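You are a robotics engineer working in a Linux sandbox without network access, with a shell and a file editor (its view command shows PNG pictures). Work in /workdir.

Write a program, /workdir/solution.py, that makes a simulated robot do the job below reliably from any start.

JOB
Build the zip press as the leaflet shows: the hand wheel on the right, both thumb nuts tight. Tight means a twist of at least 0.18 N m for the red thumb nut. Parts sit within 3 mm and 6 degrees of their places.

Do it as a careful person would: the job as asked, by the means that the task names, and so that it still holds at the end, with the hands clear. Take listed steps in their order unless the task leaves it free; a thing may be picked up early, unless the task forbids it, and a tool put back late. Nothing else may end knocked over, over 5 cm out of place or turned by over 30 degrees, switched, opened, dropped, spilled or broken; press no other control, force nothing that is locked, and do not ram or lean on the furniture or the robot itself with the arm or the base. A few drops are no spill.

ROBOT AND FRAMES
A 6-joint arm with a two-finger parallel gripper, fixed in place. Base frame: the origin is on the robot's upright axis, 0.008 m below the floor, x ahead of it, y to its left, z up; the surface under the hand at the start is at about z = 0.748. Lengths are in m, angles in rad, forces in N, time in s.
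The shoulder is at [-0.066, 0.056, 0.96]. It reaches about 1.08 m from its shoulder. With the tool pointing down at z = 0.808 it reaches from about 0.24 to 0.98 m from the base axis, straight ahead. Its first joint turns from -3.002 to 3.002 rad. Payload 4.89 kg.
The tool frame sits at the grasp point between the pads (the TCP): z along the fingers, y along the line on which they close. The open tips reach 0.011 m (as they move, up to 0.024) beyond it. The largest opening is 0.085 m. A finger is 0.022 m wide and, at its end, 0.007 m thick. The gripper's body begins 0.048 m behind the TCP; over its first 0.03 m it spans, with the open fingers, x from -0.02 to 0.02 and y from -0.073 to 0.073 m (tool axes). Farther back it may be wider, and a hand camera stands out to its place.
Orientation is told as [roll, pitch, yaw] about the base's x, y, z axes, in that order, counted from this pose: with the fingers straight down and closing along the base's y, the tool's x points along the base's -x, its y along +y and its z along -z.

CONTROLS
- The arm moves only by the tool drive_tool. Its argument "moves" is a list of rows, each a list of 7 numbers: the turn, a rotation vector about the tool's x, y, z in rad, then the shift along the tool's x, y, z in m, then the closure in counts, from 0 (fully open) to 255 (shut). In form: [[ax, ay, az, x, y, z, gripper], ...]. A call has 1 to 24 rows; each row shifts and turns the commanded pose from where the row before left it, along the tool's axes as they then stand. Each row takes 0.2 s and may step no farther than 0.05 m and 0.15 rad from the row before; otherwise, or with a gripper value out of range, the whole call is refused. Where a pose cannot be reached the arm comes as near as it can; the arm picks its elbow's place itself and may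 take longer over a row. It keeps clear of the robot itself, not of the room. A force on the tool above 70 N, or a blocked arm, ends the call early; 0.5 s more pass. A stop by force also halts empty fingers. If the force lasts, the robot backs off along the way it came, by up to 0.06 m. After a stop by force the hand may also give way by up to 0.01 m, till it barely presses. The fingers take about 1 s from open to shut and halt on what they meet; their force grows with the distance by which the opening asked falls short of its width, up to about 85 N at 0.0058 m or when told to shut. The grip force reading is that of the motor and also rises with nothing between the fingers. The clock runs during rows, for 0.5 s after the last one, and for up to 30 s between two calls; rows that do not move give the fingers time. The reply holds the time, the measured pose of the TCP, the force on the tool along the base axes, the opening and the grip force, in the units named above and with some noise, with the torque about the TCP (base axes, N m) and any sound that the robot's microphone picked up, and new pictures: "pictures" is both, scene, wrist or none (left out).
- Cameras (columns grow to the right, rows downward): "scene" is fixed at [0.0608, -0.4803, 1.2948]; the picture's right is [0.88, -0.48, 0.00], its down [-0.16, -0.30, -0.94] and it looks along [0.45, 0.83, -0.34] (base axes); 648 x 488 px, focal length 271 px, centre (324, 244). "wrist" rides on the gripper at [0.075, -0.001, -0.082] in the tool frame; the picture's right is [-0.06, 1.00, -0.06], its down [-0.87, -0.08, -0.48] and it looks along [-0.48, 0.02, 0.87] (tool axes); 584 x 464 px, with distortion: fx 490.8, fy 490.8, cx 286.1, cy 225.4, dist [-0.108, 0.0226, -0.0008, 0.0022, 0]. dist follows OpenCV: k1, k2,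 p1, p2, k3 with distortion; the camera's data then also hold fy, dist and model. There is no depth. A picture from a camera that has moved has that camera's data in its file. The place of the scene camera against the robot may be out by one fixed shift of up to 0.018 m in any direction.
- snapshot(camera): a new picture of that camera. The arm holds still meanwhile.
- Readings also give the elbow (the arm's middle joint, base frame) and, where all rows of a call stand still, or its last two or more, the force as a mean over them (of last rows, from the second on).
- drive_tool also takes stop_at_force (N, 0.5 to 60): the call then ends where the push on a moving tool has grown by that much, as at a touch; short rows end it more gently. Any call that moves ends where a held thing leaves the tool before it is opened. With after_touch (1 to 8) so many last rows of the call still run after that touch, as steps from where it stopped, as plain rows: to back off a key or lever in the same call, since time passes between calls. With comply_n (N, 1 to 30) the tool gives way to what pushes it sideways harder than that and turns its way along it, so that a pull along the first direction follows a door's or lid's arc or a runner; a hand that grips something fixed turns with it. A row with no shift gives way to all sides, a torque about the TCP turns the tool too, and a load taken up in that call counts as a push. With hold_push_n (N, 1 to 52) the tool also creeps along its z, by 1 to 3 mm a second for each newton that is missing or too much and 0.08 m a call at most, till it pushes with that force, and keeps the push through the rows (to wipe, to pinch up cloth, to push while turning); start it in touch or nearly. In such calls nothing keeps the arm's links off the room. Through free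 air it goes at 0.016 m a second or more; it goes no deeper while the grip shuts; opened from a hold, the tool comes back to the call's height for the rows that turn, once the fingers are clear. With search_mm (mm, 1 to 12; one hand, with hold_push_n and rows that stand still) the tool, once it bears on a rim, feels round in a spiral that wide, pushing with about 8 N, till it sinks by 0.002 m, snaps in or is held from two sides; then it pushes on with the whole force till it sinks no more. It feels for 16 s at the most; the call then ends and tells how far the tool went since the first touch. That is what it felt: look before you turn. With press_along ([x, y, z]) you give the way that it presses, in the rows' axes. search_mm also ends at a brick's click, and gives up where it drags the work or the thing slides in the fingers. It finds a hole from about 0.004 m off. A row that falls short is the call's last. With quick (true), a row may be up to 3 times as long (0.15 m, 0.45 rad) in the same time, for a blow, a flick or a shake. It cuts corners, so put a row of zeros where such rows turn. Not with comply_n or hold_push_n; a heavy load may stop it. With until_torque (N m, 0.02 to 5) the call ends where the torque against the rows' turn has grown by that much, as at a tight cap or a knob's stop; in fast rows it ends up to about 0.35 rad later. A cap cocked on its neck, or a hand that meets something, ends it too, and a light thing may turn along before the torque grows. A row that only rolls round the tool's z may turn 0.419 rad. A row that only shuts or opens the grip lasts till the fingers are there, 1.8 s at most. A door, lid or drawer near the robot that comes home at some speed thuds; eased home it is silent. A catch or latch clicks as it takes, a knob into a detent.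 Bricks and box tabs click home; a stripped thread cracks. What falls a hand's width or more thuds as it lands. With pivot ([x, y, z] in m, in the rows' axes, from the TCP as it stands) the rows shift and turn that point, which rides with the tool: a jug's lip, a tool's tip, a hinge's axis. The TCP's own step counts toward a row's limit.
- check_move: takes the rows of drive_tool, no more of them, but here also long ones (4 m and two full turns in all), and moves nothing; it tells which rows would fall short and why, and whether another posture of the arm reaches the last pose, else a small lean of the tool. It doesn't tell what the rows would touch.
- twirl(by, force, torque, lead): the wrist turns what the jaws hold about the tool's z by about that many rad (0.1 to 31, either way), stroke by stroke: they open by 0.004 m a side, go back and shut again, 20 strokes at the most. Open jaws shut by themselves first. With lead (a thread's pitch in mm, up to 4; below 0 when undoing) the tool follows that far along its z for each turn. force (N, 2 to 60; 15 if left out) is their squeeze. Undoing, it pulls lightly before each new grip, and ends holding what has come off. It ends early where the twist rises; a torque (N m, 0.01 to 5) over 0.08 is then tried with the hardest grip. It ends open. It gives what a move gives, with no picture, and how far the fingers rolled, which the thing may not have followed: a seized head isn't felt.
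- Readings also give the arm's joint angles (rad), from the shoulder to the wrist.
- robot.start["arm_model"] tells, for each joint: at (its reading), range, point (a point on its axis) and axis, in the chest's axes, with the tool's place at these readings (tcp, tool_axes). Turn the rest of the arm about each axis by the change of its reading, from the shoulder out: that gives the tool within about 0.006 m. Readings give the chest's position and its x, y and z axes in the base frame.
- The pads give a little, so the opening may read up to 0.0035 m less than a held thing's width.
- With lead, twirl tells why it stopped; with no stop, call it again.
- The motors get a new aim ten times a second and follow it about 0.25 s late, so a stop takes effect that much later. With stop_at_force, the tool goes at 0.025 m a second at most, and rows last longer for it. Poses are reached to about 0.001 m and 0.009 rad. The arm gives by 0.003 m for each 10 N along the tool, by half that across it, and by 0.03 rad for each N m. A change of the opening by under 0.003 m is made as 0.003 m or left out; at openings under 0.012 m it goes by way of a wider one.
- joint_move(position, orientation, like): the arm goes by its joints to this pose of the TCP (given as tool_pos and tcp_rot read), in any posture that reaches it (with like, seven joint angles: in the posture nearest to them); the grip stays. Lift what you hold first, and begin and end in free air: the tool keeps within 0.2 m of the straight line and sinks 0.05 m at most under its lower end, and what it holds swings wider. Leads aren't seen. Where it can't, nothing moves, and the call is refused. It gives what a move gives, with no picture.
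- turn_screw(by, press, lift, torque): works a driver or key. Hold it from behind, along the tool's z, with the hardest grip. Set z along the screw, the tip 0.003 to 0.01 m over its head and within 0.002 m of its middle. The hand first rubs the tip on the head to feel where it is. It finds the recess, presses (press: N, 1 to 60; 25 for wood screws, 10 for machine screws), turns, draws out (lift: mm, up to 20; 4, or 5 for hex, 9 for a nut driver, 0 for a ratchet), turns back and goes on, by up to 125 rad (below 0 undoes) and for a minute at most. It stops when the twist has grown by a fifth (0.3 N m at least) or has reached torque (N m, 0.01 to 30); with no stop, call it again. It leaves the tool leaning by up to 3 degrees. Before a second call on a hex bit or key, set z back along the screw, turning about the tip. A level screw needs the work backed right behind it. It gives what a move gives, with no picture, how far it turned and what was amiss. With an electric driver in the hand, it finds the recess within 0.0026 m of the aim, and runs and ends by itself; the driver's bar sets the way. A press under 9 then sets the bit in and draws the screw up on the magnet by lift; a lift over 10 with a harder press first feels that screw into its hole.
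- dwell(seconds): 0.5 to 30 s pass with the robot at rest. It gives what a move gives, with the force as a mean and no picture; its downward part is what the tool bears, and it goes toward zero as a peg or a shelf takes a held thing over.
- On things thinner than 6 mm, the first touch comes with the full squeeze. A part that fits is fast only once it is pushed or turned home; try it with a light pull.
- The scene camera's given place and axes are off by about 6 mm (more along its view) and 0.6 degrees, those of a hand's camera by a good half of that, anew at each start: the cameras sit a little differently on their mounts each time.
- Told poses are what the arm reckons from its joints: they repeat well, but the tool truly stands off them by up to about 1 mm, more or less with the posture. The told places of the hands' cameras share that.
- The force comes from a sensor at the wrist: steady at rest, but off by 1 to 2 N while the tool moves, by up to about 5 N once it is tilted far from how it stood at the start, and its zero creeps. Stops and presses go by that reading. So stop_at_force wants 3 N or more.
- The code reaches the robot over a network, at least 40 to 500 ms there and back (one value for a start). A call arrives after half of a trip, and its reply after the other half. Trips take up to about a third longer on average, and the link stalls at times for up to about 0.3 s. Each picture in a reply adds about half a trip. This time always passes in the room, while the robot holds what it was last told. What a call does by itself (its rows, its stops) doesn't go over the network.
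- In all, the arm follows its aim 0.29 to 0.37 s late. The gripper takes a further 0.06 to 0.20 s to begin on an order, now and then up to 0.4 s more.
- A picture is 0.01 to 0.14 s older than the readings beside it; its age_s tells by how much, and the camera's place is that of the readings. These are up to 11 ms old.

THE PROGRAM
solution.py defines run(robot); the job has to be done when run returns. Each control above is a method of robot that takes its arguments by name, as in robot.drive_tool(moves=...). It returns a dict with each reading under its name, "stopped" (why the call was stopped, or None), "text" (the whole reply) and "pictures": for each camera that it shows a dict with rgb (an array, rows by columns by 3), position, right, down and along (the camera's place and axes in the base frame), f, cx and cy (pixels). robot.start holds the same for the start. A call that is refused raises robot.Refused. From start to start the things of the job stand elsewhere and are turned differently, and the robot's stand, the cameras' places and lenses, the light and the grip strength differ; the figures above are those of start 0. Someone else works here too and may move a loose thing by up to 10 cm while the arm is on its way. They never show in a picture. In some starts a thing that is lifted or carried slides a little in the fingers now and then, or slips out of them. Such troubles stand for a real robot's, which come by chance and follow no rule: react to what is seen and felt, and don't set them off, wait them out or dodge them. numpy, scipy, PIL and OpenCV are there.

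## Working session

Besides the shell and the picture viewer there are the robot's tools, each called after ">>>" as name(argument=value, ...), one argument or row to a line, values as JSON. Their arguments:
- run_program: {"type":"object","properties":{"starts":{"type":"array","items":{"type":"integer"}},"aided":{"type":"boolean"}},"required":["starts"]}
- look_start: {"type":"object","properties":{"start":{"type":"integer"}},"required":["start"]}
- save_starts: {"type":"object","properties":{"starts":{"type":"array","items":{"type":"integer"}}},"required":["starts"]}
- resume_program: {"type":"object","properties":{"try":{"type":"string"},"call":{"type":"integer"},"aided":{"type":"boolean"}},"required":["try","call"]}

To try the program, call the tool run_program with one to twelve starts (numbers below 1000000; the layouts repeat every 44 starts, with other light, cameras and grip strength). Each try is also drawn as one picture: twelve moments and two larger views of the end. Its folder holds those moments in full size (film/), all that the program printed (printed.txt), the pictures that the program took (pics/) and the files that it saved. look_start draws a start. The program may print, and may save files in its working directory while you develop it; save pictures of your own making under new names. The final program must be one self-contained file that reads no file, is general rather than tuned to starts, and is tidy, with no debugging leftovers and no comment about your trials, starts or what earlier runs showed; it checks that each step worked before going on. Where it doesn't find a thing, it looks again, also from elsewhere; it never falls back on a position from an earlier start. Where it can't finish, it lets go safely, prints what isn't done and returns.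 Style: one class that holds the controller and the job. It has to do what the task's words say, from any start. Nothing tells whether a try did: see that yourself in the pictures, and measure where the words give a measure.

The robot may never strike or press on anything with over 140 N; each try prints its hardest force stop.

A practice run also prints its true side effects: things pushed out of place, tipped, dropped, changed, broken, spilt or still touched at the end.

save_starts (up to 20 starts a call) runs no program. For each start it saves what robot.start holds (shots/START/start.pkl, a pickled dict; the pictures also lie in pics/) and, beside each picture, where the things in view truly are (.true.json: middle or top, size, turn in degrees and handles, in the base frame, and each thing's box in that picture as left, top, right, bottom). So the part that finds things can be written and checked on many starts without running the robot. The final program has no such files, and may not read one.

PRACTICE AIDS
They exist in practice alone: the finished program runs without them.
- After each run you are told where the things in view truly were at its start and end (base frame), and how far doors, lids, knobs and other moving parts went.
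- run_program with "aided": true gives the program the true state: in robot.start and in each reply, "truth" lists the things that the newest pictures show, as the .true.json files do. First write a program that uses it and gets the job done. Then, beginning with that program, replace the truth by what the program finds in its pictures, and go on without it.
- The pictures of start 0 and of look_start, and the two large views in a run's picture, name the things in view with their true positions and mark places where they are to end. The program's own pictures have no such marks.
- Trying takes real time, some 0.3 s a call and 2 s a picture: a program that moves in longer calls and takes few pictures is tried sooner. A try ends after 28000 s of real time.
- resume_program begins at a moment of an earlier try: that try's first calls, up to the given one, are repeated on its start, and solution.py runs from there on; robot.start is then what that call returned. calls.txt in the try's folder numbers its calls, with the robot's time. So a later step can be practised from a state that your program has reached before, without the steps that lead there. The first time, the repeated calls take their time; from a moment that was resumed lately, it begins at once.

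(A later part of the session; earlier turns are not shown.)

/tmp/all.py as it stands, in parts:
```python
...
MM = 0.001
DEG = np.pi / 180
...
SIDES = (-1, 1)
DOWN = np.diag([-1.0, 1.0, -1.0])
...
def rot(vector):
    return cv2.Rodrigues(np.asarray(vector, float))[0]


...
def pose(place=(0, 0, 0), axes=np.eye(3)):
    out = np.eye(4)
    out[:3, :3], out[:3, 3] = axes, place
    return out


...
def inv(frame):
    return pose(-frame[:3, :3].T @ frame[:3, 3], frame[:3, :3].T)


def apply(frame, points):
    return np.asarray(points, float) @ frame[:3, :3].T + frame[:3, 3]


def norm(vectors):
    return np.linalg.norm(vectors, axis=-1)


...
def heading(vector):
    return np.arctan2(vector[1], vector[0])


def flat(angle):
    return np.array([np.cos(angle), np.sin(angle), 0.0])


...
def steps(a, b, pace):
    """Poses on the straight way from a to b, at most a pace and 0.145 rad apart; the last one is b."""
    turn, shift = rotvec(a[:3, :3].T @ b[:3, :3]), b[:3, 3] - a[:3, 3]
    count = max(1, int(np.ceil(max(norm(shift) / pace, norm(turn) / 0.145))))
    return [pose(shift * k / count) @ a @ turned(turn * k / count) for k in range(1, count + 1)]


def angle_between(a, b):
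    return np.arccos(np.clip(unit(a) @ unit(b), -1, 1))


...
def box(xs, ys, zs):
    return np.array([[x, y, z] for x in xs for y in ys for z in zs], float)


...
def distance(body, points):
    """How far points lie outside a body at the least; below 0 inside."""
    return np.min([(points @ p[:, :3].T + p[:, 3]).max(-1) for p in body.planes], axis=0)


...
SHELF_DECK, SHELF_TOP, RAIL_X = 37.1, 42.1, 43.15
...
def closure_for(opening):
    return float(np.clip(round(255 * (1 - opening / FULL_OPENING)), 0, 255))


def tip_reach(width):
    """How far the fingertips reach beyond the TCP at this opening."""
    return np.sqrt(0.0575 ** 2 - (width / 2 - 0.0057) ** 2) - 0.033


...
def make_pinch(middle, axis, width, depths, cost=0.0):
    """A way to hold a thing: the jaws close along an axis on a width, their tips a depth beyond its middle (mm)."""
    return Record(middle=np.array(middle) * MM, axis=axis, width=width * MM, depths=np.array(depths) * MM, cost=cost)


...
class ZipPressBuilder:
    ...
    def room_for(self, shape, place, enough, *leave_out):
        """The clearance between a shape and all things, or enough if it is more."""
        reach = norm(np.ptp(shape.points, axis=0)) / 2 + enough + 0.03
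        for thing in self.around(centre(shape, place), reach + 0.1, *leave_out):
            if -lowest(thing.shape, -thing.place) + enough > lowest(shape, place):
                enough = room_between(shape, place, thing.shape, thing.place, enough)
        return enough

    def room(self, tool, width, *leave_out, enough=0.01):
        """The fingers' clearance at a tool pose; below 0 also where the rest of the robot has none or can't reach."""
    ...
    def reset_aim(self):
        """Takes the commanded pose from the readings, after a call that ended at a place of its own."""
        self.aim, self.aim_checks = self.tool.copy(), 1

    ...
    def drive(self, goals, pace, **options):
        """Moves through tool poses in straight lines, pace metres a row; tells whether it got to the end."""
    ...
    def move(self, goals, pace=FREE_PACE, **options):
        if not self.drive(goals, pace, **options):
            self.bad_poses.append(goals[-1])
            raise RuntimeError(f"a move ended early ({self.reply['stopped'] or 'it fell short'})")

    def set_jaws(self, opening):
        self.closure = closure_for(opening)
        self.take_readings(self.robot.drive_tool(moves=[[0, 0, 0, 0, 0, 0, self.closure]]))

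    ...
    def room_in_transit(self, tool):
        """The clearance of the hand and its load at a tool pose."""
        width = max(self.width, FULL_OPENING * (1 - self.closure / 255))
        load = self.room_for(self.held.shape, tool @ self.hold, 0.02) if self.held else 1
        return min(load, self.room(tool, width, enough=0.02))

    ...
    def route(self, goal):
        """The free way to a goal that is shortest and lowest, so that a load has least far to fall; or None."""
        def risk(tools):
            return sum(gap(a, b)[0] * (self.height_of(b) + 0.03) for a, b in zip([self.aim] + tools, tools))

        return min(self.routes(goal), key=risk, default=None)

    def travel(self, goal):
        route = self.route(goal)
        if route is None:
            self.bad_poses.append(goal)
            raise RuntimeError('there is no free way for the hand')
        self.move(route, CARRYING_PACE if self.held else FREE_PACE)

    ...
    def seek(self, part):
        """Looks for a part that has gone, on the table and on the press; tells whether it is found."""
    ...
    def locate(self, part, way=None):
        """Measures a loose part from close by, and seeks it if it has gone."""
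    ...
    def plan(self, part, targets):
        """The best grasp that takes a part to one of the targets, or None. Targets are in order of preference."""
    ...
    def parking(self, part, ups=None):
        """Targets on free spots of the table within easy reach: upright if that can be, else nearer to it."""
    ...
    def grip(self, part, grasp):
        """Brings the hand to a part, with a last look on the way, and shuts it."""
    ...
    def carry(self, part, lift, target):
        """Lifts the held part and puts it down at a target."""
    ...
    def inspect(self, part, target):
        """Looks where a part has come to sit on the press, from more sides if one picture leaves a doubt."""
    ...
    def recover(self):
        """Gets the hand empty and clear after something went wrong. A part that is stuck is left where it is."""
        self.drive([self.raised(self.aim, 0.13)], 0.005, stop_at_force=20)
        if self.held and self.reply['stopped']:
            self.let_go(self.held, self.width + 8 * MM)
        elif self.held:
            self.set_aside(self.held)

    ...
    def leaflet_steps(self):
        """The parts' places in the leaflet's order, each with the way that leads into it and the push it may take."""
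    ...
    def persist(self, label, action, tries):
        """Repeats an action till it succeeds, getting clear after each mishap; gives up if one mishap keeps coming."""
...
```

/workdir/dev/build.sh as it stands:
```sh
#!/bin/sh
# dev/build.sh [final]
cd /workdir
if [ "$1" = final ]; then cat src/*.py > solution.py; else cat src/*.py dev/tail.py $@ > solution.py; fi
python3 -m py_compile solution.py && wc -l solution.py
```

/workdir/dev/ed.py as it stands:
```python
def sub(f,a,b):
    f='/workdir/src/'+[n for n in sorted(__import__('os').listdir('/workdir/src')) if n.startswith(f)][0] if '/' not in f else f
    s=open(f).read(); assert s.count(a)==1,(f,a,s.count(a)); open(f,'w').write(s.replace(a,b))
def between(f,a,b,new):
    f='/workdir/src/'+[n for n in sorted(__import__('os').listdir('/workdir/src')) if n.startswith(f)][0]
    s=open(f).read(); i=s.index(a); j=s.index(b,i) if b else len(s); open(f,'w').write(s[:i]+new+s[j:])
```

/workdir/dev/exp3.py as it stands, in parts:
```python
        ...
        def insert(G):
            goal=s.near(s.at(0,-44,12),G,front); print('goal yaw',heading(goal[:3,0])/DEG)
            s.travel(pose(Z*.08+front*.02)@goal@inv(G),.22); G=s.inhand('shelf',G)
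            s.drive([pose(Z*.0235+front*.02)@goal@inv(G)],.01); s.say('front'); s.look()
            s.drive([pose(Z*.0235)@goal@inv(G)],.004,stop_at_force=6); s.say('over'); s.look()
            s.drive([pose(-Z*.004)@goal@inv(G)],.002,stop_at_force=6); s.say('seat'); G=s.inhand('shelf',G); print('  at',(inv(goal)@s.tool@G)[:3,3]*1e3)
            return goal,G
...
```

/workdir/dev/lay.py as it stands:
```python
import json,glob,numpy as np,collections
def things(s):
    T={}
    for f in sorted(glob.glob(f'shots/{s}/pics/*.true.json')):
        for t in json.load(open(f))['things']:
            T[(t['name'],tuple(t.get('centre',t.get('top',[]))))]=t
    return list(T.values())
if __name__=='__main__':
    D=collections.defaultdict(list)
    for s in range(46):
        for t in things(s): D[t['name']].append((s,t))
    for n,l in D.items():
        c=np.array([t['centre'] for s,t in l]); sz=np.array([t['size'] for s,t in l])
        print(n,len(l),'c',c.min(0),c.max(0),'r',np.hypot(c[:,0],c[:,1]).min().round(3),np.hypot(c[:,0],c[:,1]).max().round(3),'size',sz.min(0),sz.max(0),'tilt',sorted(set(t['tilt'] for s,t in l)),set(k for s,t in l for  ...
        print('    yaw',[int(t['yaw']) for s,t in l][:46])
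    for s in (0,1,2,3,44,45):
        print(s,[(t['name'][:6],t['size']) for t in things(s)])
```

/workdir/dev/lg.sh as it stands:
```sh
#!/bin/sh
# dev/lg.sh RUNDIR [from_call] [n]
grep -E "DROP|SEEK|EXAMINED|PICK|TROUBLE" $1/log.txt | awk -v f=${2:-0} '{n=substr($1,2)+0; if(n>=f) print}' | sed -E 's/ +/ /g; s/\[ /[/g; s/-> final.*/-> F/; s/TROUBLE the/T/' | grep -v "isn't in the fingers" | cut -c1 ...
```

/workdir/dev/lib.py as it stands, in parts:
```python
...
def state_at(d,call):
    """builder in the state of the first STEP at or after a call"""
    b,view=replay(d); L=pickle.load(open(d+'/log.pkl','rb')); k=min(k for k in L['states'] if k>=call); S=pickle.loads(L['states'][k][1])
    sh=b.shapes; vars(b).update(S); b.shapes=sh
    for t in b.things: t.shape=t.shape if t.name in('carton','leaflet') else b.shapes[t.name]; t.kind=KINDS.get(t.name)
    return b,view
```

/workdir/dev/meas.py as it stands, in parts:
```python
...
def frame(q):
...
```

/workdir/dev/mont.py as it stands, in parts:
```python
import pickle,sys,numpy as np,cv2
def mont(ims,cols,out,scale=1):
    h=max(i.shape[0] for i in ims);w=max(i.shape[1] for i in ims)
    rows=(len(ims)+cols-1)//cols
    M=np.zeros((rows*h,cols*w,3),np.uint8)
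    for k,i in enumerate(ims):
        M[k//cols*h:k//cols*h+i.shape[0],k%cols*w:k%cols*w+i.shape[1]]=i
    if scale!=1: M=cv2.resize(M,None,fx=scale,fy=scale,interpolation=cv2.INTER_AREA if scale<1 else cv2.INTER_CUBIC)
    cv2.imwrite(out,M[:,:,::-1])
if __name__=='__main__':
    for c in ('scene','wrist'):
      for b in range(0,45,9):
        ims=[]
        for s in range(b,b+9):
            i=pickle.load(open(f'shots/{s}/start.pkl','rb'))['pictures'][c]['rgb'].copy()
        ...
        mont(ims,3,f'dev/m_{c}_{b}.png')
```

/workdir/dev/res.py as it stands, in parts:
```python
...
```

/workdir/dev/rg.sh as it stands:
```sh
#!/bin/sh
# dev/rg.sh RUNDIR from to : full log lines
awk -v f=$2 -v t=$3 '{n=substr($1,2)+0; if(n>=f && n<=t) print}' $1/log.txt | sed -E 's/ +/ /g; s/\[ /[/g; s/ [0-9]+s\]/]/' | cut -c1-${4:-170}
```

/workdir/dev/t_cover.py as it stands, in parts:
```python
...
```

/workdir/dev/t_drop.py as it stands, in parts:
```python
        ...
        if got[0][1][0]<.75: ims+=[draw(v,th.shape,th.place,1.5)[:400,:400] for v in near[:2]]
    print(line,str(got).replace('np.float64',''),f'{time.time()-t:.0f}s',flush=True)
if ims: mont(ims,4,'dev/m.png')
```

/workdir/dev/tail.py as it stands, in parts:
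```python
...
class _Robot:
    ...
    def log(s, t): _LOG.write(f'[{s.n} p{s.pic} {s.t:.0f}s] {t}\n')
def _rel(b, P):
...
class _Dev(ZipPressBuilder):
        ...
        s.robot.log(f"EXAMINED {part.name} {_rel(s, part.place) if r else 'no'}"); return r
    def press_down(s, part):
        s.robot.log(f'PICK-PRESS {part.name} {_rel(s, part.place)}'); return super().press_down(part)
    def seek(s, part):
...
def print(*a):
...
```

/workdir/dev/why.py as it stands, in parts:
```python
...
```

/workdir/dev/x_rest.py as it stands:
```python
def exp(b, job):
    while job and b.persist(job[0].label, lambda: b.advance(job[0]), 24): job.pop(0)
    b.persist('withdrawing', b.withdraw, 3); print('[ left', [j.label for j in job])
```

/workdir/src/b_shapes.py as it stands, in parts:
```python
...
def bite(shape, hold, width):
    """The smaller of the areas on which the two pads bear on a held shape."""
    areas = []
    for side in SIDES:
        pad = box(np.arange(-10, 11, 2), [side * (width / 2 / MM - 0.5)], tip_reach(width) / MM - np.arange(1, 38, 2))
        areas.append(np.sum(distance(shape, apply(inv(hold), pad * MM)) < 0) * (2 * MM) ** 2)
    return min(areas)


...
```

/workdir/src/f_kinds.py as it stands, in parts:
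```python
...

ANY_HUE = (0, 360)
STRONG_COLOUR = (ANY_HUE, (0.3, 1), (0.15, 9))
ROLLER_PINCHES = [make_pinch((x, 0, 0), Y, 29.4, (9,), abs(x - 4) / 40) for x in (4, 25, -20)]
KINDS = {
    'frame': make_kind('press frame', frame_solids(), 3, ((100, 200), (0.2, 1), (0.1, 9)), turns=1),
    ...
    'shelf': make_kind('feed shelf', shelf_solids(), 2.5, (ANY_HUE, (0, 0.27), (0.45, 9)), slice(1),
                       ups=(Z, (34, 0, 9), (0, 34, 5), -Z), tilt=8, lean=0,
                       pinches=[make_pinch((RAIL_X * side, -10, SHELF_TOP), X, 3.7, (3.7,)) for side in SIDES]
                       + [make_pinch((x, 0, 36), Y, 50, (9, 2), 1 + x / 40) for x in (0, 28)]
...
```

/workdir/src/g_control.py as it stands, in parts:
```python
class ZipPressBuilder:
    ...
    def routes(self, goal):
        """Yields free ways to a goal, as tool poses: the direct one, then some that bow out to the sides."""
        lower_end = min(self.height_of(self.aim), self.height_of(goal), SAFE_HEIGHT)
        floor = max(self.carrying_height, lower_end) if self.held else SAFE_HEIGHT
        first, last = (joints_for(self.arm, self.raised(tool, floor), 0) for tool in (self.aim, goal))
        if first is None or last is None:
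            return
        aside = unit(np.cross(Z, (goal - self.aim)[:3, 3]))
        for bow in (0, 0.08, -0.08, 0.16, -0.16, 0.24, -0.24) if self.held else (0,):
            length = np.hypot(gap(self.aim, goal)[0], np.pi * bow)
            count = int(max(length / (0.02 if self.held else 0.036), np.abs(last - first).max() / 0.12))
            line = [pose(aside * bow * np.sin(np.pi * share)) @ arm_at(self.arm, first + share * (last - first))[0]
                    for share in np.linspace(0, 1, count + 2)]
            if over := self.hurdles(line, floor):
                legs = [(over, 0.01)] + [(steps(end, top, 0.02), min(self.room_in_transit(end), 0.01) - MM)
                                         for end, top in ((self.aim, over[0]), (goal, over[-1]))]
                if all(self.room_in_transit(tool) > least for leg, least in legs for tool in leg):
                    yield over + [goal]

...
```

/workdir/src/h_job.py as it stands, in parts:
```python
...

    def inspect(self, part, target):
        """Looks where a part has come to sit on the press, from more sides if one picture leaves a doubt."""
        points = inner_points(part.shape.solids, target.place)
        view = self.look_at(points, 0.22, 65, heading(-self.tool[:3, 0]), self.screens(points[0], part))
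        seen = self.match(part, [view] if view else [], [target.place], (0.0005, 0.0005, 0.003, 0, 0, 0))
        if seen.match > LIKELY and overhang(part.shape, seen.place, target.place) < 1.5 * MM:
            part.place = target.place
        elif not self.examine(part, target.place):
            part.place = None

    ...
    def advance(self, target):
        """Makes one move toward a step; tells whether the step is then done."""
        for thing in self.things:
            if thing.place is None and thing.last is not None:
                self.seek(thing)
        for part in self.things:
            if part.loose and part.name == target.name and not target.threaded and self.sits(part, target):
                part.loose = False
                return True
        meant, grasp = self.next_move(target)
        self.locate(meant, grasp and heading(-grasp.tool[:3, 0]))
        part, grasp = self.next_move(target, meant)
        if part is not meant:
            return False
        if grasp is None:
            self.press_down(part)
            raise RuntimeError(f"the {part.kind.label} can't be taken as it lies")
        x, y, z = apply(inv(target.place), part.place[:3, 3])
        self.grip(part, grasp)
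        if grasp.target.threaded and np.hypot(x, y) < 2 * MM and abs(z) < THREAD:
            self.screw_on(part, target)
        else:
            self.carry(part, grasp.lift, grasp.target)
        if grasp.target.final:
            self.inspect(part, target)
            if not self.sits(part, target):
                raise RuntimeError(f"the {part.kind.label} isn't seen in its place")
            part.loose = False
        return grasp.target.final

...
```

```bash
cd /workdir && python3 - <<'E'
import sys; sys.path.insert(0,'dev')
from ed import *
sub('f','''ANY_HUE = (0, 360)''','''def slanted(degrees):
    """A thing's y axis, turned about its x."""
    return rot(X * degrees * DEG) @ Y


ANY_HUE = (0, 360)''')
sub('f',"""ROLLER_PINCHES = [make_pinch((x, 0, 0), Y, 29.4, (9,), abs(x - 4) / 40) for x in (4, 25, -20)]
""","""ROLLER_PINCHES = ([make_pinch((x, 0, 0), Y, 29.4, (9,), abs(x - 4) / 40) for x in (4, 25, -20)]
                  + [make_pinch((4, 0, 0), slanted(angle), 29.4, (7, 4), 3) for angle in (-18, -10, 10, 18)])
SHELF_PINCHES = ([make_pinch((RAIL_X * side, -10, SHELF_TOP), X, 3.7, (3.7,)) for side in SIDES]
                 + [make_pinch((x, 0, 36), Y, 50, (9, 2), 1 + x / 40) for x in (0, 28)]
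                 + [make_pinch((0, 0, 36), slanted(angle), slanted(angle) @ (0, 50, 2.4), (4 + 0.4 * angle,), 2)
                    for angle in (10, 18, 26, 34)]
                 + [make_pinch((0, y, 11.5), X, 72, (6, -2), 2) for y in (0, 15)]
                 + [make_pinch((0, 19.5, 11.8), X, 72, (0,), 2), make_pinch((28, 0, 12), Y, 39, (6, 0), 2),
                    make_pinch((28, 0, 18.5), Z, 37.1, (-4,), 2)])
""")
between('f',"tilt=8, lean=0,\n","}\nROLLERS","tilt=8, lean=0, pinches=SHELF_PINCHES),\n")
sub('b',"""        pad = box(np.arange(-10, 11, 2), [side * (width / 2 / MM - 0.5)], tip_reach(width) / MM - np.arange(1, 38, 2))
        areas.append(np.sum(distance(shape, apply(inv(hold), pad * MM)) < 0) * (2 * MM) ** 2)
""","""        pad = box(np.arange(-10, 11, 2), [side * (width / 2 / MM - 0.7)], tip_reach(width) / MM - np.arange(0.5, 38))
        areas.append(np.sum(distance(shape, apply(inv(hold), pad * MM)) < 0) * 2 * MM ** 2)
""")
between('h','    def press_down(','    def inspect(','''    def drags(self, part):
        """Yields poses in which shut fingertips rest on a part's top, each with a free shift toward a good spot."""
        points = apply(part.place, part.shape.points)
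        top = points[points[:, 2] > points[:, 2].max() - 2 * MM].mean(0)
        goal = self.frame[:3, 3] + 0.4 * (self.arm.base - self.frame[:3, 3])
        shifts = [0.05 * flat(heading(goal - top) + turn * DEG) for turn in (0, 45, -45, 90, -90, 135, -135, 180)]
        shifts = [shift for shift in shifts if all(self.room_for(part.shape, place, MM, part) > -MM
                                                   for place in steps(part.place, pose(shift) @ part.place, 0.006))]
        for shift, tilt, turn in product(shifts + [0 * Z], (0, 20, 35, 50, 60), (0, 90, -90, 180)):
            axes = rot(Z * (heading(top - self.arm.base) + turn * DEG)) @ rot(-Y * tilt * DEG) @ DOWN
            tool = pose(top, axes) @ pose((-0.011 * bool(tilt), 0, -tip_reach(0)))
            if all(self.room(pose(way) @ tool, 0, part) > MM for way in (0.03 * Z, -0.008 * Z, shift / 2, shift)):
                yield tool, shift

    def drag(self, part):
        """Presses lightly on a part that can't be taken, so that it settles if tipped up, or else draws it along."""
        for tool, shift in islice(self.drags(part), 1):
            self.set_jaws(0)
            self.travel(pose(0.03 * Z) @ tool)
            if not self.drive([pose(-0.012 * Z) @ tool], 0.002, stop_at_force=4):
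                self.drive([pose(shift) @ self.aim], 0.003, hold_push_n=5, press_along=list(-tool[2, :3]))
                self.reset_aim()
            self.move([pose(0.03 * Z) @ self.aim], 0.01)

''')
sub('h','self.press_down(part)','self.drag(part)')
sub('dev/tail.py','def press_down(s, part):','def drag(s, part):'); sub('dev/tail.py','super().press_down(part)','super().drag(part)')
E
(python3 dev/t_cover.py shelf > /tmp/a.txt & python3 dev/t_cover.py orange > /tmp/b.txt; wait); cat /tmp/a.txt /tmp/b.txt; dev/rg.sh runs/027_start85 186 200 170; dev/rg.sh runs/027_start88 191 205 170;  dev/rg.sh runs/025_start77 144 156 170
```

```text
shelf
0.92 w50/t10  w 4/t 0  w 4/t 0  w 4/t 0  w 4/t 0  w 4/t 0  w 4/t 0 
0.95 w50/t10  w50/t10  w50/t20  w50/t10  w 4/t 0  w 4/t 0  w 4/t 0 
0.98 w48/t18  w48/t18  w48/t18  w50/t28  w50/t20  w50/t20  w50/t20 
1.01 w46/t26  w46/t26  w43/t34  w50/t28  w50/t28  w50/t28  w50/t28 
1.04 w43/t34  w43/t34  w43/t35  w46/t32  w50/t45  w50/t35  w50/t35 
1.07   -----    -----    -----    -----  w50/t55  w50/t45  w50/t35 
1.10   -----    -----    -----    -----    -----    -----  w50/t45 
orange
0.92 w29/t 5  w29/t 0  w29/t 0  w29/t 0  w29/t 0  w29/t 0  w29/t 0 
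0.95 w29/t10  w29/t11  w29/t10  w29/t10  w29/t10  w29/t10  w29/t10 
0.98 w29/t15  w29/t15  w29/t14  w29/t20  w29/t20  w29/t10  w29/t10 
1.01   -----    -----    -----  w29/t22  w29/t20  w29/t20  w29/t20 
1.04   -----    -----    -----    -----    -----  w29/t30    ----- 
1.07   -----    -----    -----    -----    -----    -----    ----- 
1.10   -----    -----    -----    -----    -----    -----    ----- 
[186 p60] match nut 0.80 v1 g10 [-204.5 243. -0. ] yaw42 tip0
[186 p60] PICK nut [-204.5 243. -0. ] yaw42 tip0 tilt0 w25/37 cost0.3 -> final [57.9 -16.8 88.8] yaw-0 tip0
[188 p61] match nut 0.77 v1 g1 [-204.3 242.8 -0. ] yaw42 tip0 moved [0.2 -0.2 -0. ]
[189 p61] drive12 [6] [-205.1 243. 27.3] F[-0.7 -0.5 0.6] w36.7 g0 
[190 p61] drive1 [] [-205.1 243. 27.5] F[-0.4 -0.5 0.8] w24.9 g23 
[191 p62] hold 0.71 w-0.2 at [0.6 -0.2 28. ] d[0.6 -0.2 0. ] [-0.1 0. 0. ]
[192 p62] drive2 [20] [-205.3 243.1 35.6] F[-0.5 -0.3 0.1] w24.9 g23 
[192 p62] TROUBLE there is no free way for the hand
[193 p62] drive24 [20] [-204.9 242.4 152.7] F[-0.2 -0.4 -0.3] w24.9 g22 
[194 p62] drive1 [20] [-204.8 242.4 157.8] F[-0.2 -0.4 -0.1] w24.9 g23 
[196 p62] drive24 [5] [-210. -58.8 27.6] F[-0.2 -0.5 1.1] w24.9 g23 ['stopped in row 23']
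[197 p62] drive1 [] [-210. -58.8 27.6] F[-0.2 -0.3 0.4] w36.7 g0 
[198 p62] STEP right thumb nut
[200 p63] match nut 0.76 v1 g10 [-210.6 -59.6 0. ] yaw43 tip0
[200 p63] PICK nut [-210.6 -59.6 0. ] yaw43 tip0 tilt0 w25/37 cost0.2 -> final [57.9 -16.8 88.8] yaw-0 tip0
[192 p67] match orange 0.82 v1 g6 [-201.9 -91.7 14.5] yaw8 tip0
[192 p67] match tumbler 0.55 v1 g1 [-224.5 -151.5 -0. ] yaw-5 tip0 moved [-0.1 0.4 -0. ]
[192 p67] PICK orange [-201.9 -91.7 14.5] yaw8 tip0 tilt10 w29/41 cost1.8 -> final [0. 0. 65.3] yaw-0 tip0
[194 p68] match orange 0.92 v1 g1 [-202.9 -91.9 14.5] yaw8 tip0 moved [-1. -0.2 -0. ]
[195 p68] drive12 [6] [-176.7 -88.2 29.1] F[-0.1 0.3 0.4] w41.6 g0 
[196 p68] drive1 [] [-176.8 -88.5 29.3] F[-0.2 0.1 -0.1] w28.8 g44 
[197 p69] hold 0.88 w-0.3 at [23.5 -0.1 19. ] d[-0.9 -0.1 -0.2] [-0. -0. 0.2]
[198 p69] drive2 [20] [-176.8 -88.8 36.8] F[-0.2 0.2 -1.9] w28.8 g45 
[198 p69] TROUBLE there is no free way for the hand
[199 p69] drive24 [20] [-175.8 -88.2 153.9] F[-0.1 0.4 -2.5] w28.8 g44 
[200 p69] drive1 [20] [-175.7 -88.2 158.9] F[-0. 0.6 -1.9] w28.8 g44 
[202 p69] drive24 [5] [-16.7 -181.1 29.2] F[-0.6 -0.8 1.8] w28.8 g44 ['stopped in row 23']
[203 p69] drive1 [] [-16.7 -181.2 29.1] F[-0.4 0.6 0.3] w40.9 g0 
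[204 p69] STEP rubber roller
[144 p55] match orange 0.81 v3 g1 [-266.2 53.9 30.1] yaw21 tip0 moved [0.2 0.4 -0. ]
[144 p55] match rest 0.62 v3 g1 [-266.8 55. -0. ] yaw21 tip0 moved [-0.4 1.4 -0. ]
[144 p55] match nut 0.76 v3 g1 [-172.6 109.7 -0. ] yaw-0 tip0 moved [-0.1 0.1 -0. ]
[144 p55] match block 0.32 v3 g16 [-221.2 39.5 14.1] yaw-51 tip90
[144 p55] match block 0.75 v3 g4 [-237.8 38. 17.8] yaw113 tip104
[144 p55] EXAMINED block [-237.8 38. 17.8] yaw113 tip104
[144 p55] PICK block [-237.8 38. 17.8] yaw113 tip104 tilt4 w28/40 cost13.8 -> PARK [-200.6 -48.9 10.1] yaw-74 tip90
[146 p56] match block 0.84 v1 g1 [-237.8 37.8 17.8] yaw113 tip104 moved [0. -0.2 0. ]
[147 p56] drive12 [6] [-230.1 26.4 35.1] F[-0.6 0.2 0.1] w40.0 g0 
[148 p56] drive1 [] [-230.1 26.4 35. ] F[-0.6 -0. -0.1] w28.1 g40 
[149 p57] hold 0.74 w-0.0 at [-13.5 0.1 17.3] d[0.6 0.1 -0.2] [0.1 0. 0.1]
[150 p57] drive2 [20] [-230.1 26.3 42.5] F[-0.7 -0.2 -1.1] w28.1 g41 
[150 p57] TROUBLE there is no free way for the hand
[151 p57] drive24 [20] [-230.3 25.1 160.8] F[-0.7 0.1 -0.9] w28.1 g40 
[152 p57] drive1 [20] [-230.4 24.9 165.9] F[-0.5 -0.5 -1.2] w28.1 g40 
[154 p57] drive24 [5] [-207. -56.5 30.5] F[-1.1 -0.5 1. ] w28.1 g40 ['stopped in row 24']
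[155 p57] drive1 [] [-207. -56.5 30.6] F[-1.1 -0.7 0.6] w40.3 g0 
[156 p57] STEP upper right bearing block
```

```bash
cd /workdir && cat > /tmp/t6.py <<'E'
import sys; sys.path.insert(0,'dev')
from lib import *
for run,call,pic,lab in (('runs/027_start85',180,62,'right thumb nut'),('runs/027_start88',176,69,'rubber roller')):
    b,view=state_at(run,call); v=view(pic); k=v.kept
    part=[t for t in b.things if t.name==k['held'] and t.place is None][0]
    b.held,b.hold=part,k['hold']; b.closure=closure_for(k['width']-.004); b.aim=b.tool=pose(Z*.008)@v.tool
    t=[s for s in b.leaflet_steps() if s.label==lab][0]; goal=pose(t.way[0])@t.place@inv(b.hold)
    print(run,b.route(goal) is not None,[round(b.room_in_transit(pose(Z*h)@b.aim)*1e3,1) for h in np.arange(0,.13,.01)],[round(b.room_in_transit(pose(Z*h)@goal)*1e3,1) for h in np.arange(0,.06,.01)])
E
python3 /tmp/t6.py | sed 's/np.float64//g'
```

```text
runs/027_start85 False [(11.1), (11.1), (11.1), (10.5), (8.5), (8.3), (8.2), (8.2), (8.9), (11.1), (12.6), (15.3), (17.9)] [(18.3), 20.0, 20.0, 20.0, 20.0, 20.0]
runs/027_start88 False [(9.0), (8.1), (7.2), (6.3), (5.4), (4.4), (3.5), (2.6), (4.1), (8.9), (15.7), 20.0, 20.0] [(18.8), 20.0, 20.0, 20.0, 20.0, 20.0]
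```

```bash
cd /workdir && python3 - <<'E'
import sys; sys.path.insert(0,'dev')
from ed import *
sub('g',"min(self.room_in_transit(end), 0.01) - MM)","min(self.room_in_transit(end) - MM, 2 * MM))")
E
python3 dev/res.py runs/027_start86 255 dev/x_rest.py
```

```text
1668 solution.py
resume at call 254 feed shelf
```

>>> resume_program(
  try="027_start86",
  call=254,
)

```text
start 86: the program ran to its end; ended at 1027 s after 34 calls; force stops 0; side effects: none; picture: runs/028_start86/film.png
truly, at the start (base frame, m): blue bearing block middle [0.902, 0.313, 0.761], turned -11.0 degrees; blue bearing block middle [0.537, 0.345, 0.761], turned 3.0 degrees; blue bearing block middle [0.456, 0.576, 0.761], turned -66.0 degrees; blue bearing block middle [0.66, 0.522, 0.761], turned 132.0 degrees; silver drive roller middle [0.89, 0.117, 0.777], turned -63.0 degrees; orange rubber roller middle [0.51, 0.612, 0.777], turned -66.0 degrees; yellow bridge plate middle [0.676, 0.184, 0.756], turned -176.0 degrees; white feed shelf middle [0.802, 0.383, 0.768], turned -58.0 degrees; red thumb nut middle [0.739, 0.609, 0.754], turned -51.0 degrees; red thumb nut middle [0.618, 0.694, 0.754], turned -75.0 degrees; tumbler middle [0.384, 0.323, 0.792], turned 113.0 degrees
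truly, at the end (base frame, m): blue bearing block middle [0.675, 0.444, 0.803], turned -48.0 degrees; blue bearing block middle [0.755, 0.356, 0.773], turned -48.0 degrees; blue bearing block middle [0.755, 0.356, 0.803], turned -48.0 degrees; blue bearing block middle [0.675, 0.444, 0.773], turned 132.0 degrees; silver drive roller middle [0.725, 0.39, 0.782], turned -48.0 degrees; yellow bridge plate middle [0.716, 0.4, 0.827], turned 132.0 degrees; white feed shelf middle [0.683, 0.372, 0.779], turned -48.0 degrees; red thumb nut middle [0.688, 0.456, 0.845], turned -138.0 degrees; red thumb nut middle [0.742, 0.345, 0.845], turned 175.0 degrees; tumbler middle [0.384, 0.323, 0.792], turned 113.0 degrees; wooden roller rest middle [0.511, 0.613, 0.763], turned -66.0 degrees; leaflet middle [0.971, 0.585, 0.888], turned -48.0 degrees; wooden roller rest middle [0.884, 0.13, 0.763], turned -63.0 degrees
[ left []
```

```bash
cd /workdir && dev/rg.sh runs/028_start86 254 275 170
```

```text
[254 p0] STEP feed shelf
[256 p1] match shelf 0.62 v1 g16 [115.9 139.4 -0. ] yaw-11 tip0
[256 p1] PICK shelf [115.9 139.4 -0. ] yaw-11 tip0 tilt10 w49/61 cost4.4 -> PARK [140. -200. 0.] yaw48 tip0
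[258 p2] match shelf 0.65 v1 g1 [116.1 139.7 0. ] yaw-11 tip0 moved [0.1 0.3 0. ]
[259 p2] drive12 [6] [115.4 136.7 48.8] F[-0.7 -0.5 0.1] w61.2 g0 
[260 p2] drive1 [] [115.5 136.6 49. ] F[-0.7 -0.5 0.1] w49.1 g32 
[261 p3] hold 0.86 w0.1 at [4.2 -6. 48.7] d[4.2 0.2 0.2] [-0.1 0. -0. ]
[262 p3] drive2 [20] [115.4 136.5 56.4] F[-1. -0.5 -0.9] w49.1 g31 
[264 p4] hold 0.81 w0.1 at [4.2 -6. 48.6] d[0. 0. -0.] [0.1 -0. -0. ]
[265 p4] drive1 [] [144.5 -198.2 56.6] F[-0.7 0.2 -1. ] w49.1 g31 
[266 p4] drive1 [5] [144.5 -199.4 56.5] F[-0.7 0.4 -0.7] w49.1 g32 
[267 p4] drive9 [5] [144.9 -199. 49. ] F[-0.9 0.2 0.7] w49.1 g32 ['stopped in row 9']
[267 p4] lowered [-0.1 -0.4 0. ]
[268 p4] drive1 [] [144.7 -199. 49.1] F[-1.1 0. 0.2] w58.1 g0 
[269 p4] STEP feed shelf
[271 p5] match shelf 0.65 v1 g16 [140.3 -200.6 -0. ] yaw48 tip0
[271 p5] PICK shelf [140.3 -200.6 -0. ] yaw48 tip0 tilt0 w4/16 cost0.3 -> final [-0. -43.5 11.9] yaw0 tip0
[273 p6] match shelf 0.73 v1 g1 [140.4 -200.7 -0. ] yaw48 tip0 moved [0.1 -0.1 -0. ]
[274 p6] drive12 [6] [119. -238.5 62.3] F[-0.7 -0.3 0. ] w15.6 g0 
[275 p6] drive1 [] [119. -238.5 62.2] F[-0.7 -0.3 0.1] w3.9 g49 
```

```bash
cd /workdir && cat > dev/x_drag.py <<'E'


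# ======== experiment: forced drags and slanted pinches ========
def _exp(s):
    def part(n): return [t for t in s.things if t.name == n][0]
    all_drags, all_grasps = s.drags, s.grasps
    def park(p, width=None, lo=0):
        def act():
            [s.seek(t) for t in s.things if t.place is None and t.last is not None]
            s.locate(p)
            if width: s.grasps = lambda q: (g for g in all_grasps(q) if abs(g.width / s.scale * 1e3 - width) < .3 and abs(g.tool[2, 1]) >= lo)
            g = s.plan(p, s.parking(p, p.kind.ups[:1])); s.grasps = all_grasps
            if g is None: s.robot.log(f'PICK none {p.name} {width}'); return True
            s.grip(p, g); s.carry(p, g.lift, g.target); s.locate(p); s.robot.log(f'PICK-RESULT {_rel(s, p.place)}'); return True
        s.persist('scramble', act, 3)
    def drag(p, tilt):
        def act():
            [s.seek(t) for t in s.things if t.place is None and t.last is not None]
            s.drags = lambda q: (d for d in all_drags(q) if abs(angle_between(d[0][:3, 2], -Z) / DEG - tilt) < 1 and norm(d[1]))
            d = next(s.drags(p), None); was = p.place
            if d is None: s.robot.log(f'PICK no drag {p.name} {tilt}'); return True
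            s.drag(p); s.recover(); s.locate(p)
            s.robot.log(f'PICK-DRAGGED {p.name} tilt {tilt} meant {d[1]*1e3} got {(p.place-was)[:3,3]*1e3} {_rel(s, p.place)}'); return True
        s.persist('scramble', act, 3)
    for w in (48.3, 46, 42.8): park(part('shelf'), w)
    for n in ('orange', 'silver'): park(part(n)); park(part(n), 29.4, .3)
    for n in ('shelf', 'nut', 'block', 'bridge', 'orange', 'silver'):
        for tilt in (20, 50):
            park(part(n)); drag(part(n), tilt)
    return []
_Dev.leaflet_steps = _exp
E
dev/build.sh dev/x_drag.py
```

```text
1685 solution.py
```

>>> run_program(
  starts=[84,86],
)

```text
start 84: the program ran to its end; ended at 1055 s after 498 calls; force stops 0; side effects: none; picture: runs/029_start84/film.png
truly, at the start (base frame, m): blue bearing block middle [0.598, 0.735, 0.761], turned 11.0 degrees; blue bearing block middle [0.525, 0.735, 0.761], turned 25.0 degrees; blue bearing block middle [0.45, 0.404, 0.761], turned -6.0 degrees; blue bearing block middle [0.575, 0.534, 0.761], turned 169.0 degrees; silver drive roller middle [0.787, 0.132, 0.776], turned -73.0 degrees; orange rubber roller middle [0.595, 0.642, 0.776], turned -45.0 degrees; yellow bridge plate middle [0.813, 0.269, 0.756], turned -40.0 degrees; white feed shelf middle [0.836, 0.366, 0.767], turned 103.0 degrees; red thumb nut middle [0.84, 0.523, 0.754], turned -113.0 degrees; red thumb nut middle [0.731, 0.736, 0.754], turned 142.0 degrees; wooden roller rest middle [0.596, 0.642, 0.763], turned -45.0 degrees
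truly, at the end (base frame, m): blue bearing block middle [0.359, 0.408, 0.761], turned 0.0 degrees; blue bearing block middle [0.525, 0.735, 0.761], turned 25.0 degrees; blue bearing block middle [0.45, 0.404, 0.761], turned -6.0 degrees; blue bearing block middle [0.575, 0.534, 0.761], turned 169.0 degrees; silver drive roller middle [0.666, 0.011, 0.764], turned 3.0 degrees; orange rubber roller middle [0.402, 0.593, 0.761], turned 0.0 degrees; yellow bridge plate middle [0.809, 0.237, 0.756], turned -40.0 degrees; white feed shelf middle [0.487, 0.259, 0.767], turned -180.0 degrees; red thumb nut middle [0.612, 0.269, 0.754], turned -155.0 degrees; red thumb nut middle [0.731, 0.736, 0.754], turned 142.0 degrees; tumbler middle [0.619, 0.148, 0.793], turned -73.0 degrees; wooden roller rest middle [0.782, 0.145, 0.763], turned -73.0 degrees
The zip press is built.
[18] parks, cpu 120

start 86: the program ran to its end; ended at 1152 s after 478 calls; force stops 0; side effects: none; picture: runs/029_start86/film.png
truly, at the start (base frame, m): blue bearing block middle [0.902, 0.313, 0.761], turned -11.0 degrees; blue bearing block middle [0.537, 0.345, 0.761], turned 3.0 degrees; blue bearing block middle [0.456, 0.576, 0.761], turned -66.0 degrees; blue bearing block middle [0.66, 0.522, 0.761], turned 132.0 degrees; silver drive roller middle [0.89, 0.117, 0.777], turned -63.0 degrees; orange rubber roller middle [0.51, 0.612, 0.777], turned -66.0 degrees; yellow bridge plate middle [0.676, 0.184, 0.756], turned -176.0 degrees; white feed shelf middle [0.802, 0.383, 0.768], turned -58.0 degrees; red thumb nut middle [0.739, 0.609, 0.754], turned -51.0 degrees; red thumb nut middle [0.618, 0.694, 0.754], turned -75.0 degrees; tumbler middle [0.384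, 0.323, 0.792], turned 113.0 degrees
truly, at the end (base frame, m): blue bearing block middle [0.902, 0.313, 0.761], turned -11.0 degrees; blue bearing block middle [0.537, 0.345, 0.761], turned 3.0 degrees; blue bearing block middle [0.456, 0.576, 0.761], turned -66.0 degrees; blue bearing block middle [0.612, 0.52, 0.761], turned -154.0 degrees; silver drive roller middle [0.74, -0.046, 0.764], turned -1.0 degrees; orange rubber roller middle [0.312, 0.502, 0.761], turned 180.0 degrees; yellow bridge plate middle [0.635, 0.138, 0.756], turned -180.0 degrees; white feed shelf middle [0.491, 0.399, 0.768], turned 0.0 degrees; red thumb nut middle [0.49, 0.245, 0.754], turned -83.0 degrees; red thumb nut middle [0.618, 0.694, 0.754], turned -75.0 degrees; wooden roller rest middle [0.884, 0.13, 0.763], turned -63.0 degrees
The zip press is built.
[16] parks, cpu 122
```

```bash
cd /workdir && for s in 84 86; do dev/lg.sh runs/029_start$s 0 200 | awk 'NR<=15 || /DRAGGED|TROUBLE| T |no drag|SEEK/'; echo; done
```

```text
[46 p23 94s] EXAMINED shelf [132.9 69.4 0. ] yaw-25 tip0
[46 p23 94s] PICK shelf [132.9 69.4 0. ] yaw-25 tip0 tilt18 w46/58 cost5.4 -> PARK [0. -270. 0.] yaw52 tip0
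[63 p27 131s] PICK-RESULT [1.4 -269.1 -0. ] yaw51 tip0
[65 p28 134s] PICK shelf [2.7 -267.4 -0. ] yaw51 tip0 tilt26 w44/56 cost5.2 -> PARK [0. -270. 0.] yaw52 tip0
[80 p32 159s] PICK-RESULT [2.5 -266.9 -0. ] yaw52 tip0
[82 p33 161s] PICK shelf [2.6 -266.7 -0. ] yaw52 tip0 tilt34 w41/53 cost6.0 -> PARK [0. -270. 0.] yaw52 tip0
[0] TROUBLE scramble: the fingers didn't get a proper hold of the feed shelf
[97 p38 195s] EXAMINED shelf [26.7 -291.3 -0. ] yaw56 tip0
[97 p38 195s] PICK shelf [26.7 -291.3 -0. ] yaw56 tip0 tilt34 w41/53 cost6.4 -> PARK [0. -270. 0.] yaw97 tip0
[109 p41 227s] SEEK shelf
[122 p47 258s] EXAMINED shelf [25.4 -263.1 18.8] yaw-83 tip82
[130 p51 277s] EXAMINED shelf [25.5 -263.3 18.8] yaw-83 tip82
[130 p51 277s] PICK none shelf 42.8
[132 p52 283s] PICK orange [-232.8 51.1 29.6] yaw6 tip0 tilt0 w28/40 cost1.5 -> PARK [-315. -130. 13.9] yaw52 tip0
[147 p56 313s] PICK-RESULT [-315.2 -131.2 13.9] yaw52 tip0
[237 p83 493s] PICK-DRAGGED shelf tilt 20 meant [-49.9 -3.3 0. ] got [-39.6 -2.7 0. ] [-21.4 -302.5 -0. ] yaw52 tip0
[260 p91 537s] PICK no drag shelf 50
[286 p97 595s] PICK-DRAGGED nut tilt 20 meant [-49.9 -3.7 0. ] got [0.2 1.4 -0. ] [69.8 -164.5 -0. ] yaw51 tip0
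[303 p102 620s] PICK no drag nut 50
[335 p111 692s] PICK-DRAGGED block tilt 20 meant [24.1 -43.8 0. ] got [27.1 -42.1 -0. ] [-194.2 -274.5 -0. ] yaw38 tip0
[366 p120 760s] PICK-DRAGGED block tilt 50 meant [24.2 -43.8 0. ] got [23.5 -43.7 -0. ] [-195.2 -278.7 -0. ] yaw51 tip0
[382 p125 803s] PICK-DRAGGED bridge tilt 20 meant [-50. -1.7 0. ] got [-3.5 -32.4 -0. ] [217.9 -31.1 -0. ] yaw12 tip0
[384 p126 808s] PICK no drag bridge 50
[409 p132 862s] PICK-DRAGGED orange tilt 20 meant [6.3 -49.6 0. ] got [-0.1 -5.6 -0. ] [-310.6 -134.6 13.9] yaw52 tip0
[434 p138 917s] PICK-DRAGGED orange tilt 50 meant [6.1 -49.6 0. ] got [0. -1.3 0. ] [-314.1 -130.8 13.9] yaw51 tip0
[465 p147 981s] PICK-DRAGGED silver tilt 20 meant [-39. 31.3 0. ] got [-38.8 26.8 -0.7] [297.5 -294.4 15.6] yaw54 tip3
[496 p156 1050s] PICK-DRAGGED silver tilt 50 meant [-39. 31.3 0. ] got [-37.6 25. -0.6] [298.7 -294.5 15.7] yaw55 tip3

[45 p23 105s] EXAMINED shelf [73.8 52.8 -0. ] yaw-10 tip0
[45 p23 105s] PICK none shelf 48.3
[53 p27 126s] EXAMINED shelf [74.2 52.8 0. ] yaw-10 tip0
[53 p27 126s] PICK none shelf 46
[61 p31 148s] EXAMINED shelf [74.2 52.7 0. ] yaw-10 tip0
[61 p31 148s] PICK none shelf 42.8
[63 p32 154s] PICK orange [-295.2 -10.5 30.6] yaw-18 tip0 tilt0 w29/41 cost1.7 -> PARK [-350. -235. 14.4] yaw48 tip0
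[78 p36 187s] PICK-RESULT [-350.3 -235. 14.4] yaw48 tip0
[80 p37 190s] PICK orange [-350.3 -235. 14.4] yaw48 tip0 tilt18 w29/41 cost6.7 -> PARK [-350. -235. 14.4] yaw48 tip0
[95 p41 219s] PICK-RESULT [-349.7 -234.8 14.4] yaw48 tip0
[103 p45 241s] EXAMINED silver [313.4 -56.3 30.5] yaw-16 tip0
[103 p45 241s] PICK silver [313.4 -56.3 30.5] yaw-16 tip0 tilt0 w29/41 cost1.5 -> PARK [305.8 -280.3 16.9] yaw48 tip3
[119 p49 281s] PICK-RESULT [306.6 -281.1 16.9] yaw48 tip3
[121 p50 285s] PICK silver [306.7 -281.2 16.9] yaw48 tip3 tilt18 w29/41 cost5.8 -> PARK [305.8 -280.3 16.9] yaw48 tip3
[136 p54 311s] PICK-RESULT [305.3 -280.3 16.9] yaw48 tip3
[174 p66 411s] PICK-DRAGGED shelf tilt 20 meant [-11.5 -48.7 0. ] got [-11.8 -45.2 -0. ] [-149.8 -168.7 -0. ] yaw49 tip0
[205 p75 493s] PICK-DRAGGED shelf tilt 50 meant [-11.4 -48.7 0. ] got [-10.4 -45.1 0. ] [-149.7 -167.3 0. ] yaw48 tip0
[237 p84 577s] PICK-DRAGGED nut tilt 20 meant [-49.7 -5.4 0. ] got [-49.2 -4.9 -0. ] [-63.5 -310.4 -0. ] yaw47 tip0
[254 p89 612s] PICK no drag nut 50
[285 p98 686s] PICK-DRAGGED block tilt 20 meant [-24.5 -43.6 0. ] got [-21.7 -40.5 -0. ] [-158.3 2.2 -0. ] yaw50 tip0
[316 p107 765s] PICK-DRAGGED block tilt 50 meant [-24.3 -43.7 0. ] got [-18.7 -39.7 -0. ] [-157.9 4.4 -0. ] yaw74 tip0
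[347 p116 840s] PICK-DRAGGED bridge tilt 20 meant [-43.6 24.4 0. ] got [-41.5 23.7 -0. ] [95.2 -249.9 -0. ] yaw48 tip0
[364 p121 874s] PICK no drag bridge 50
[395 p130 950s] PICK-DRAGGED orange tilt 20 meant [24.5 -43.6 0. ] got [10.9 -8.8 0. ] [-335.5 -233.1 14.4] yaw48 tip0
[420 p136 1013s] PICK-DRAGGED orange tilt 50 meant [24.4 -43.6 0. ] got [5.9 -0.1 0. ] [-345.6 -230.9 14.4] yaw48 tip0
[445 p142 1072s] PICK-DRAGGED silver tilt 20 meant [-40.1 29.9 0. ] got [-1.5 0.4 0. ] [339.5 -280.8 16.9] yaw48 tip3
[476 p151 1147s] PICK-DRAGGED silver tilt 50 meant [-40. 30. 0.] got [-9.3 -4. -0.2] [337.7 -290.5 16.7] yaw47 tip3
```

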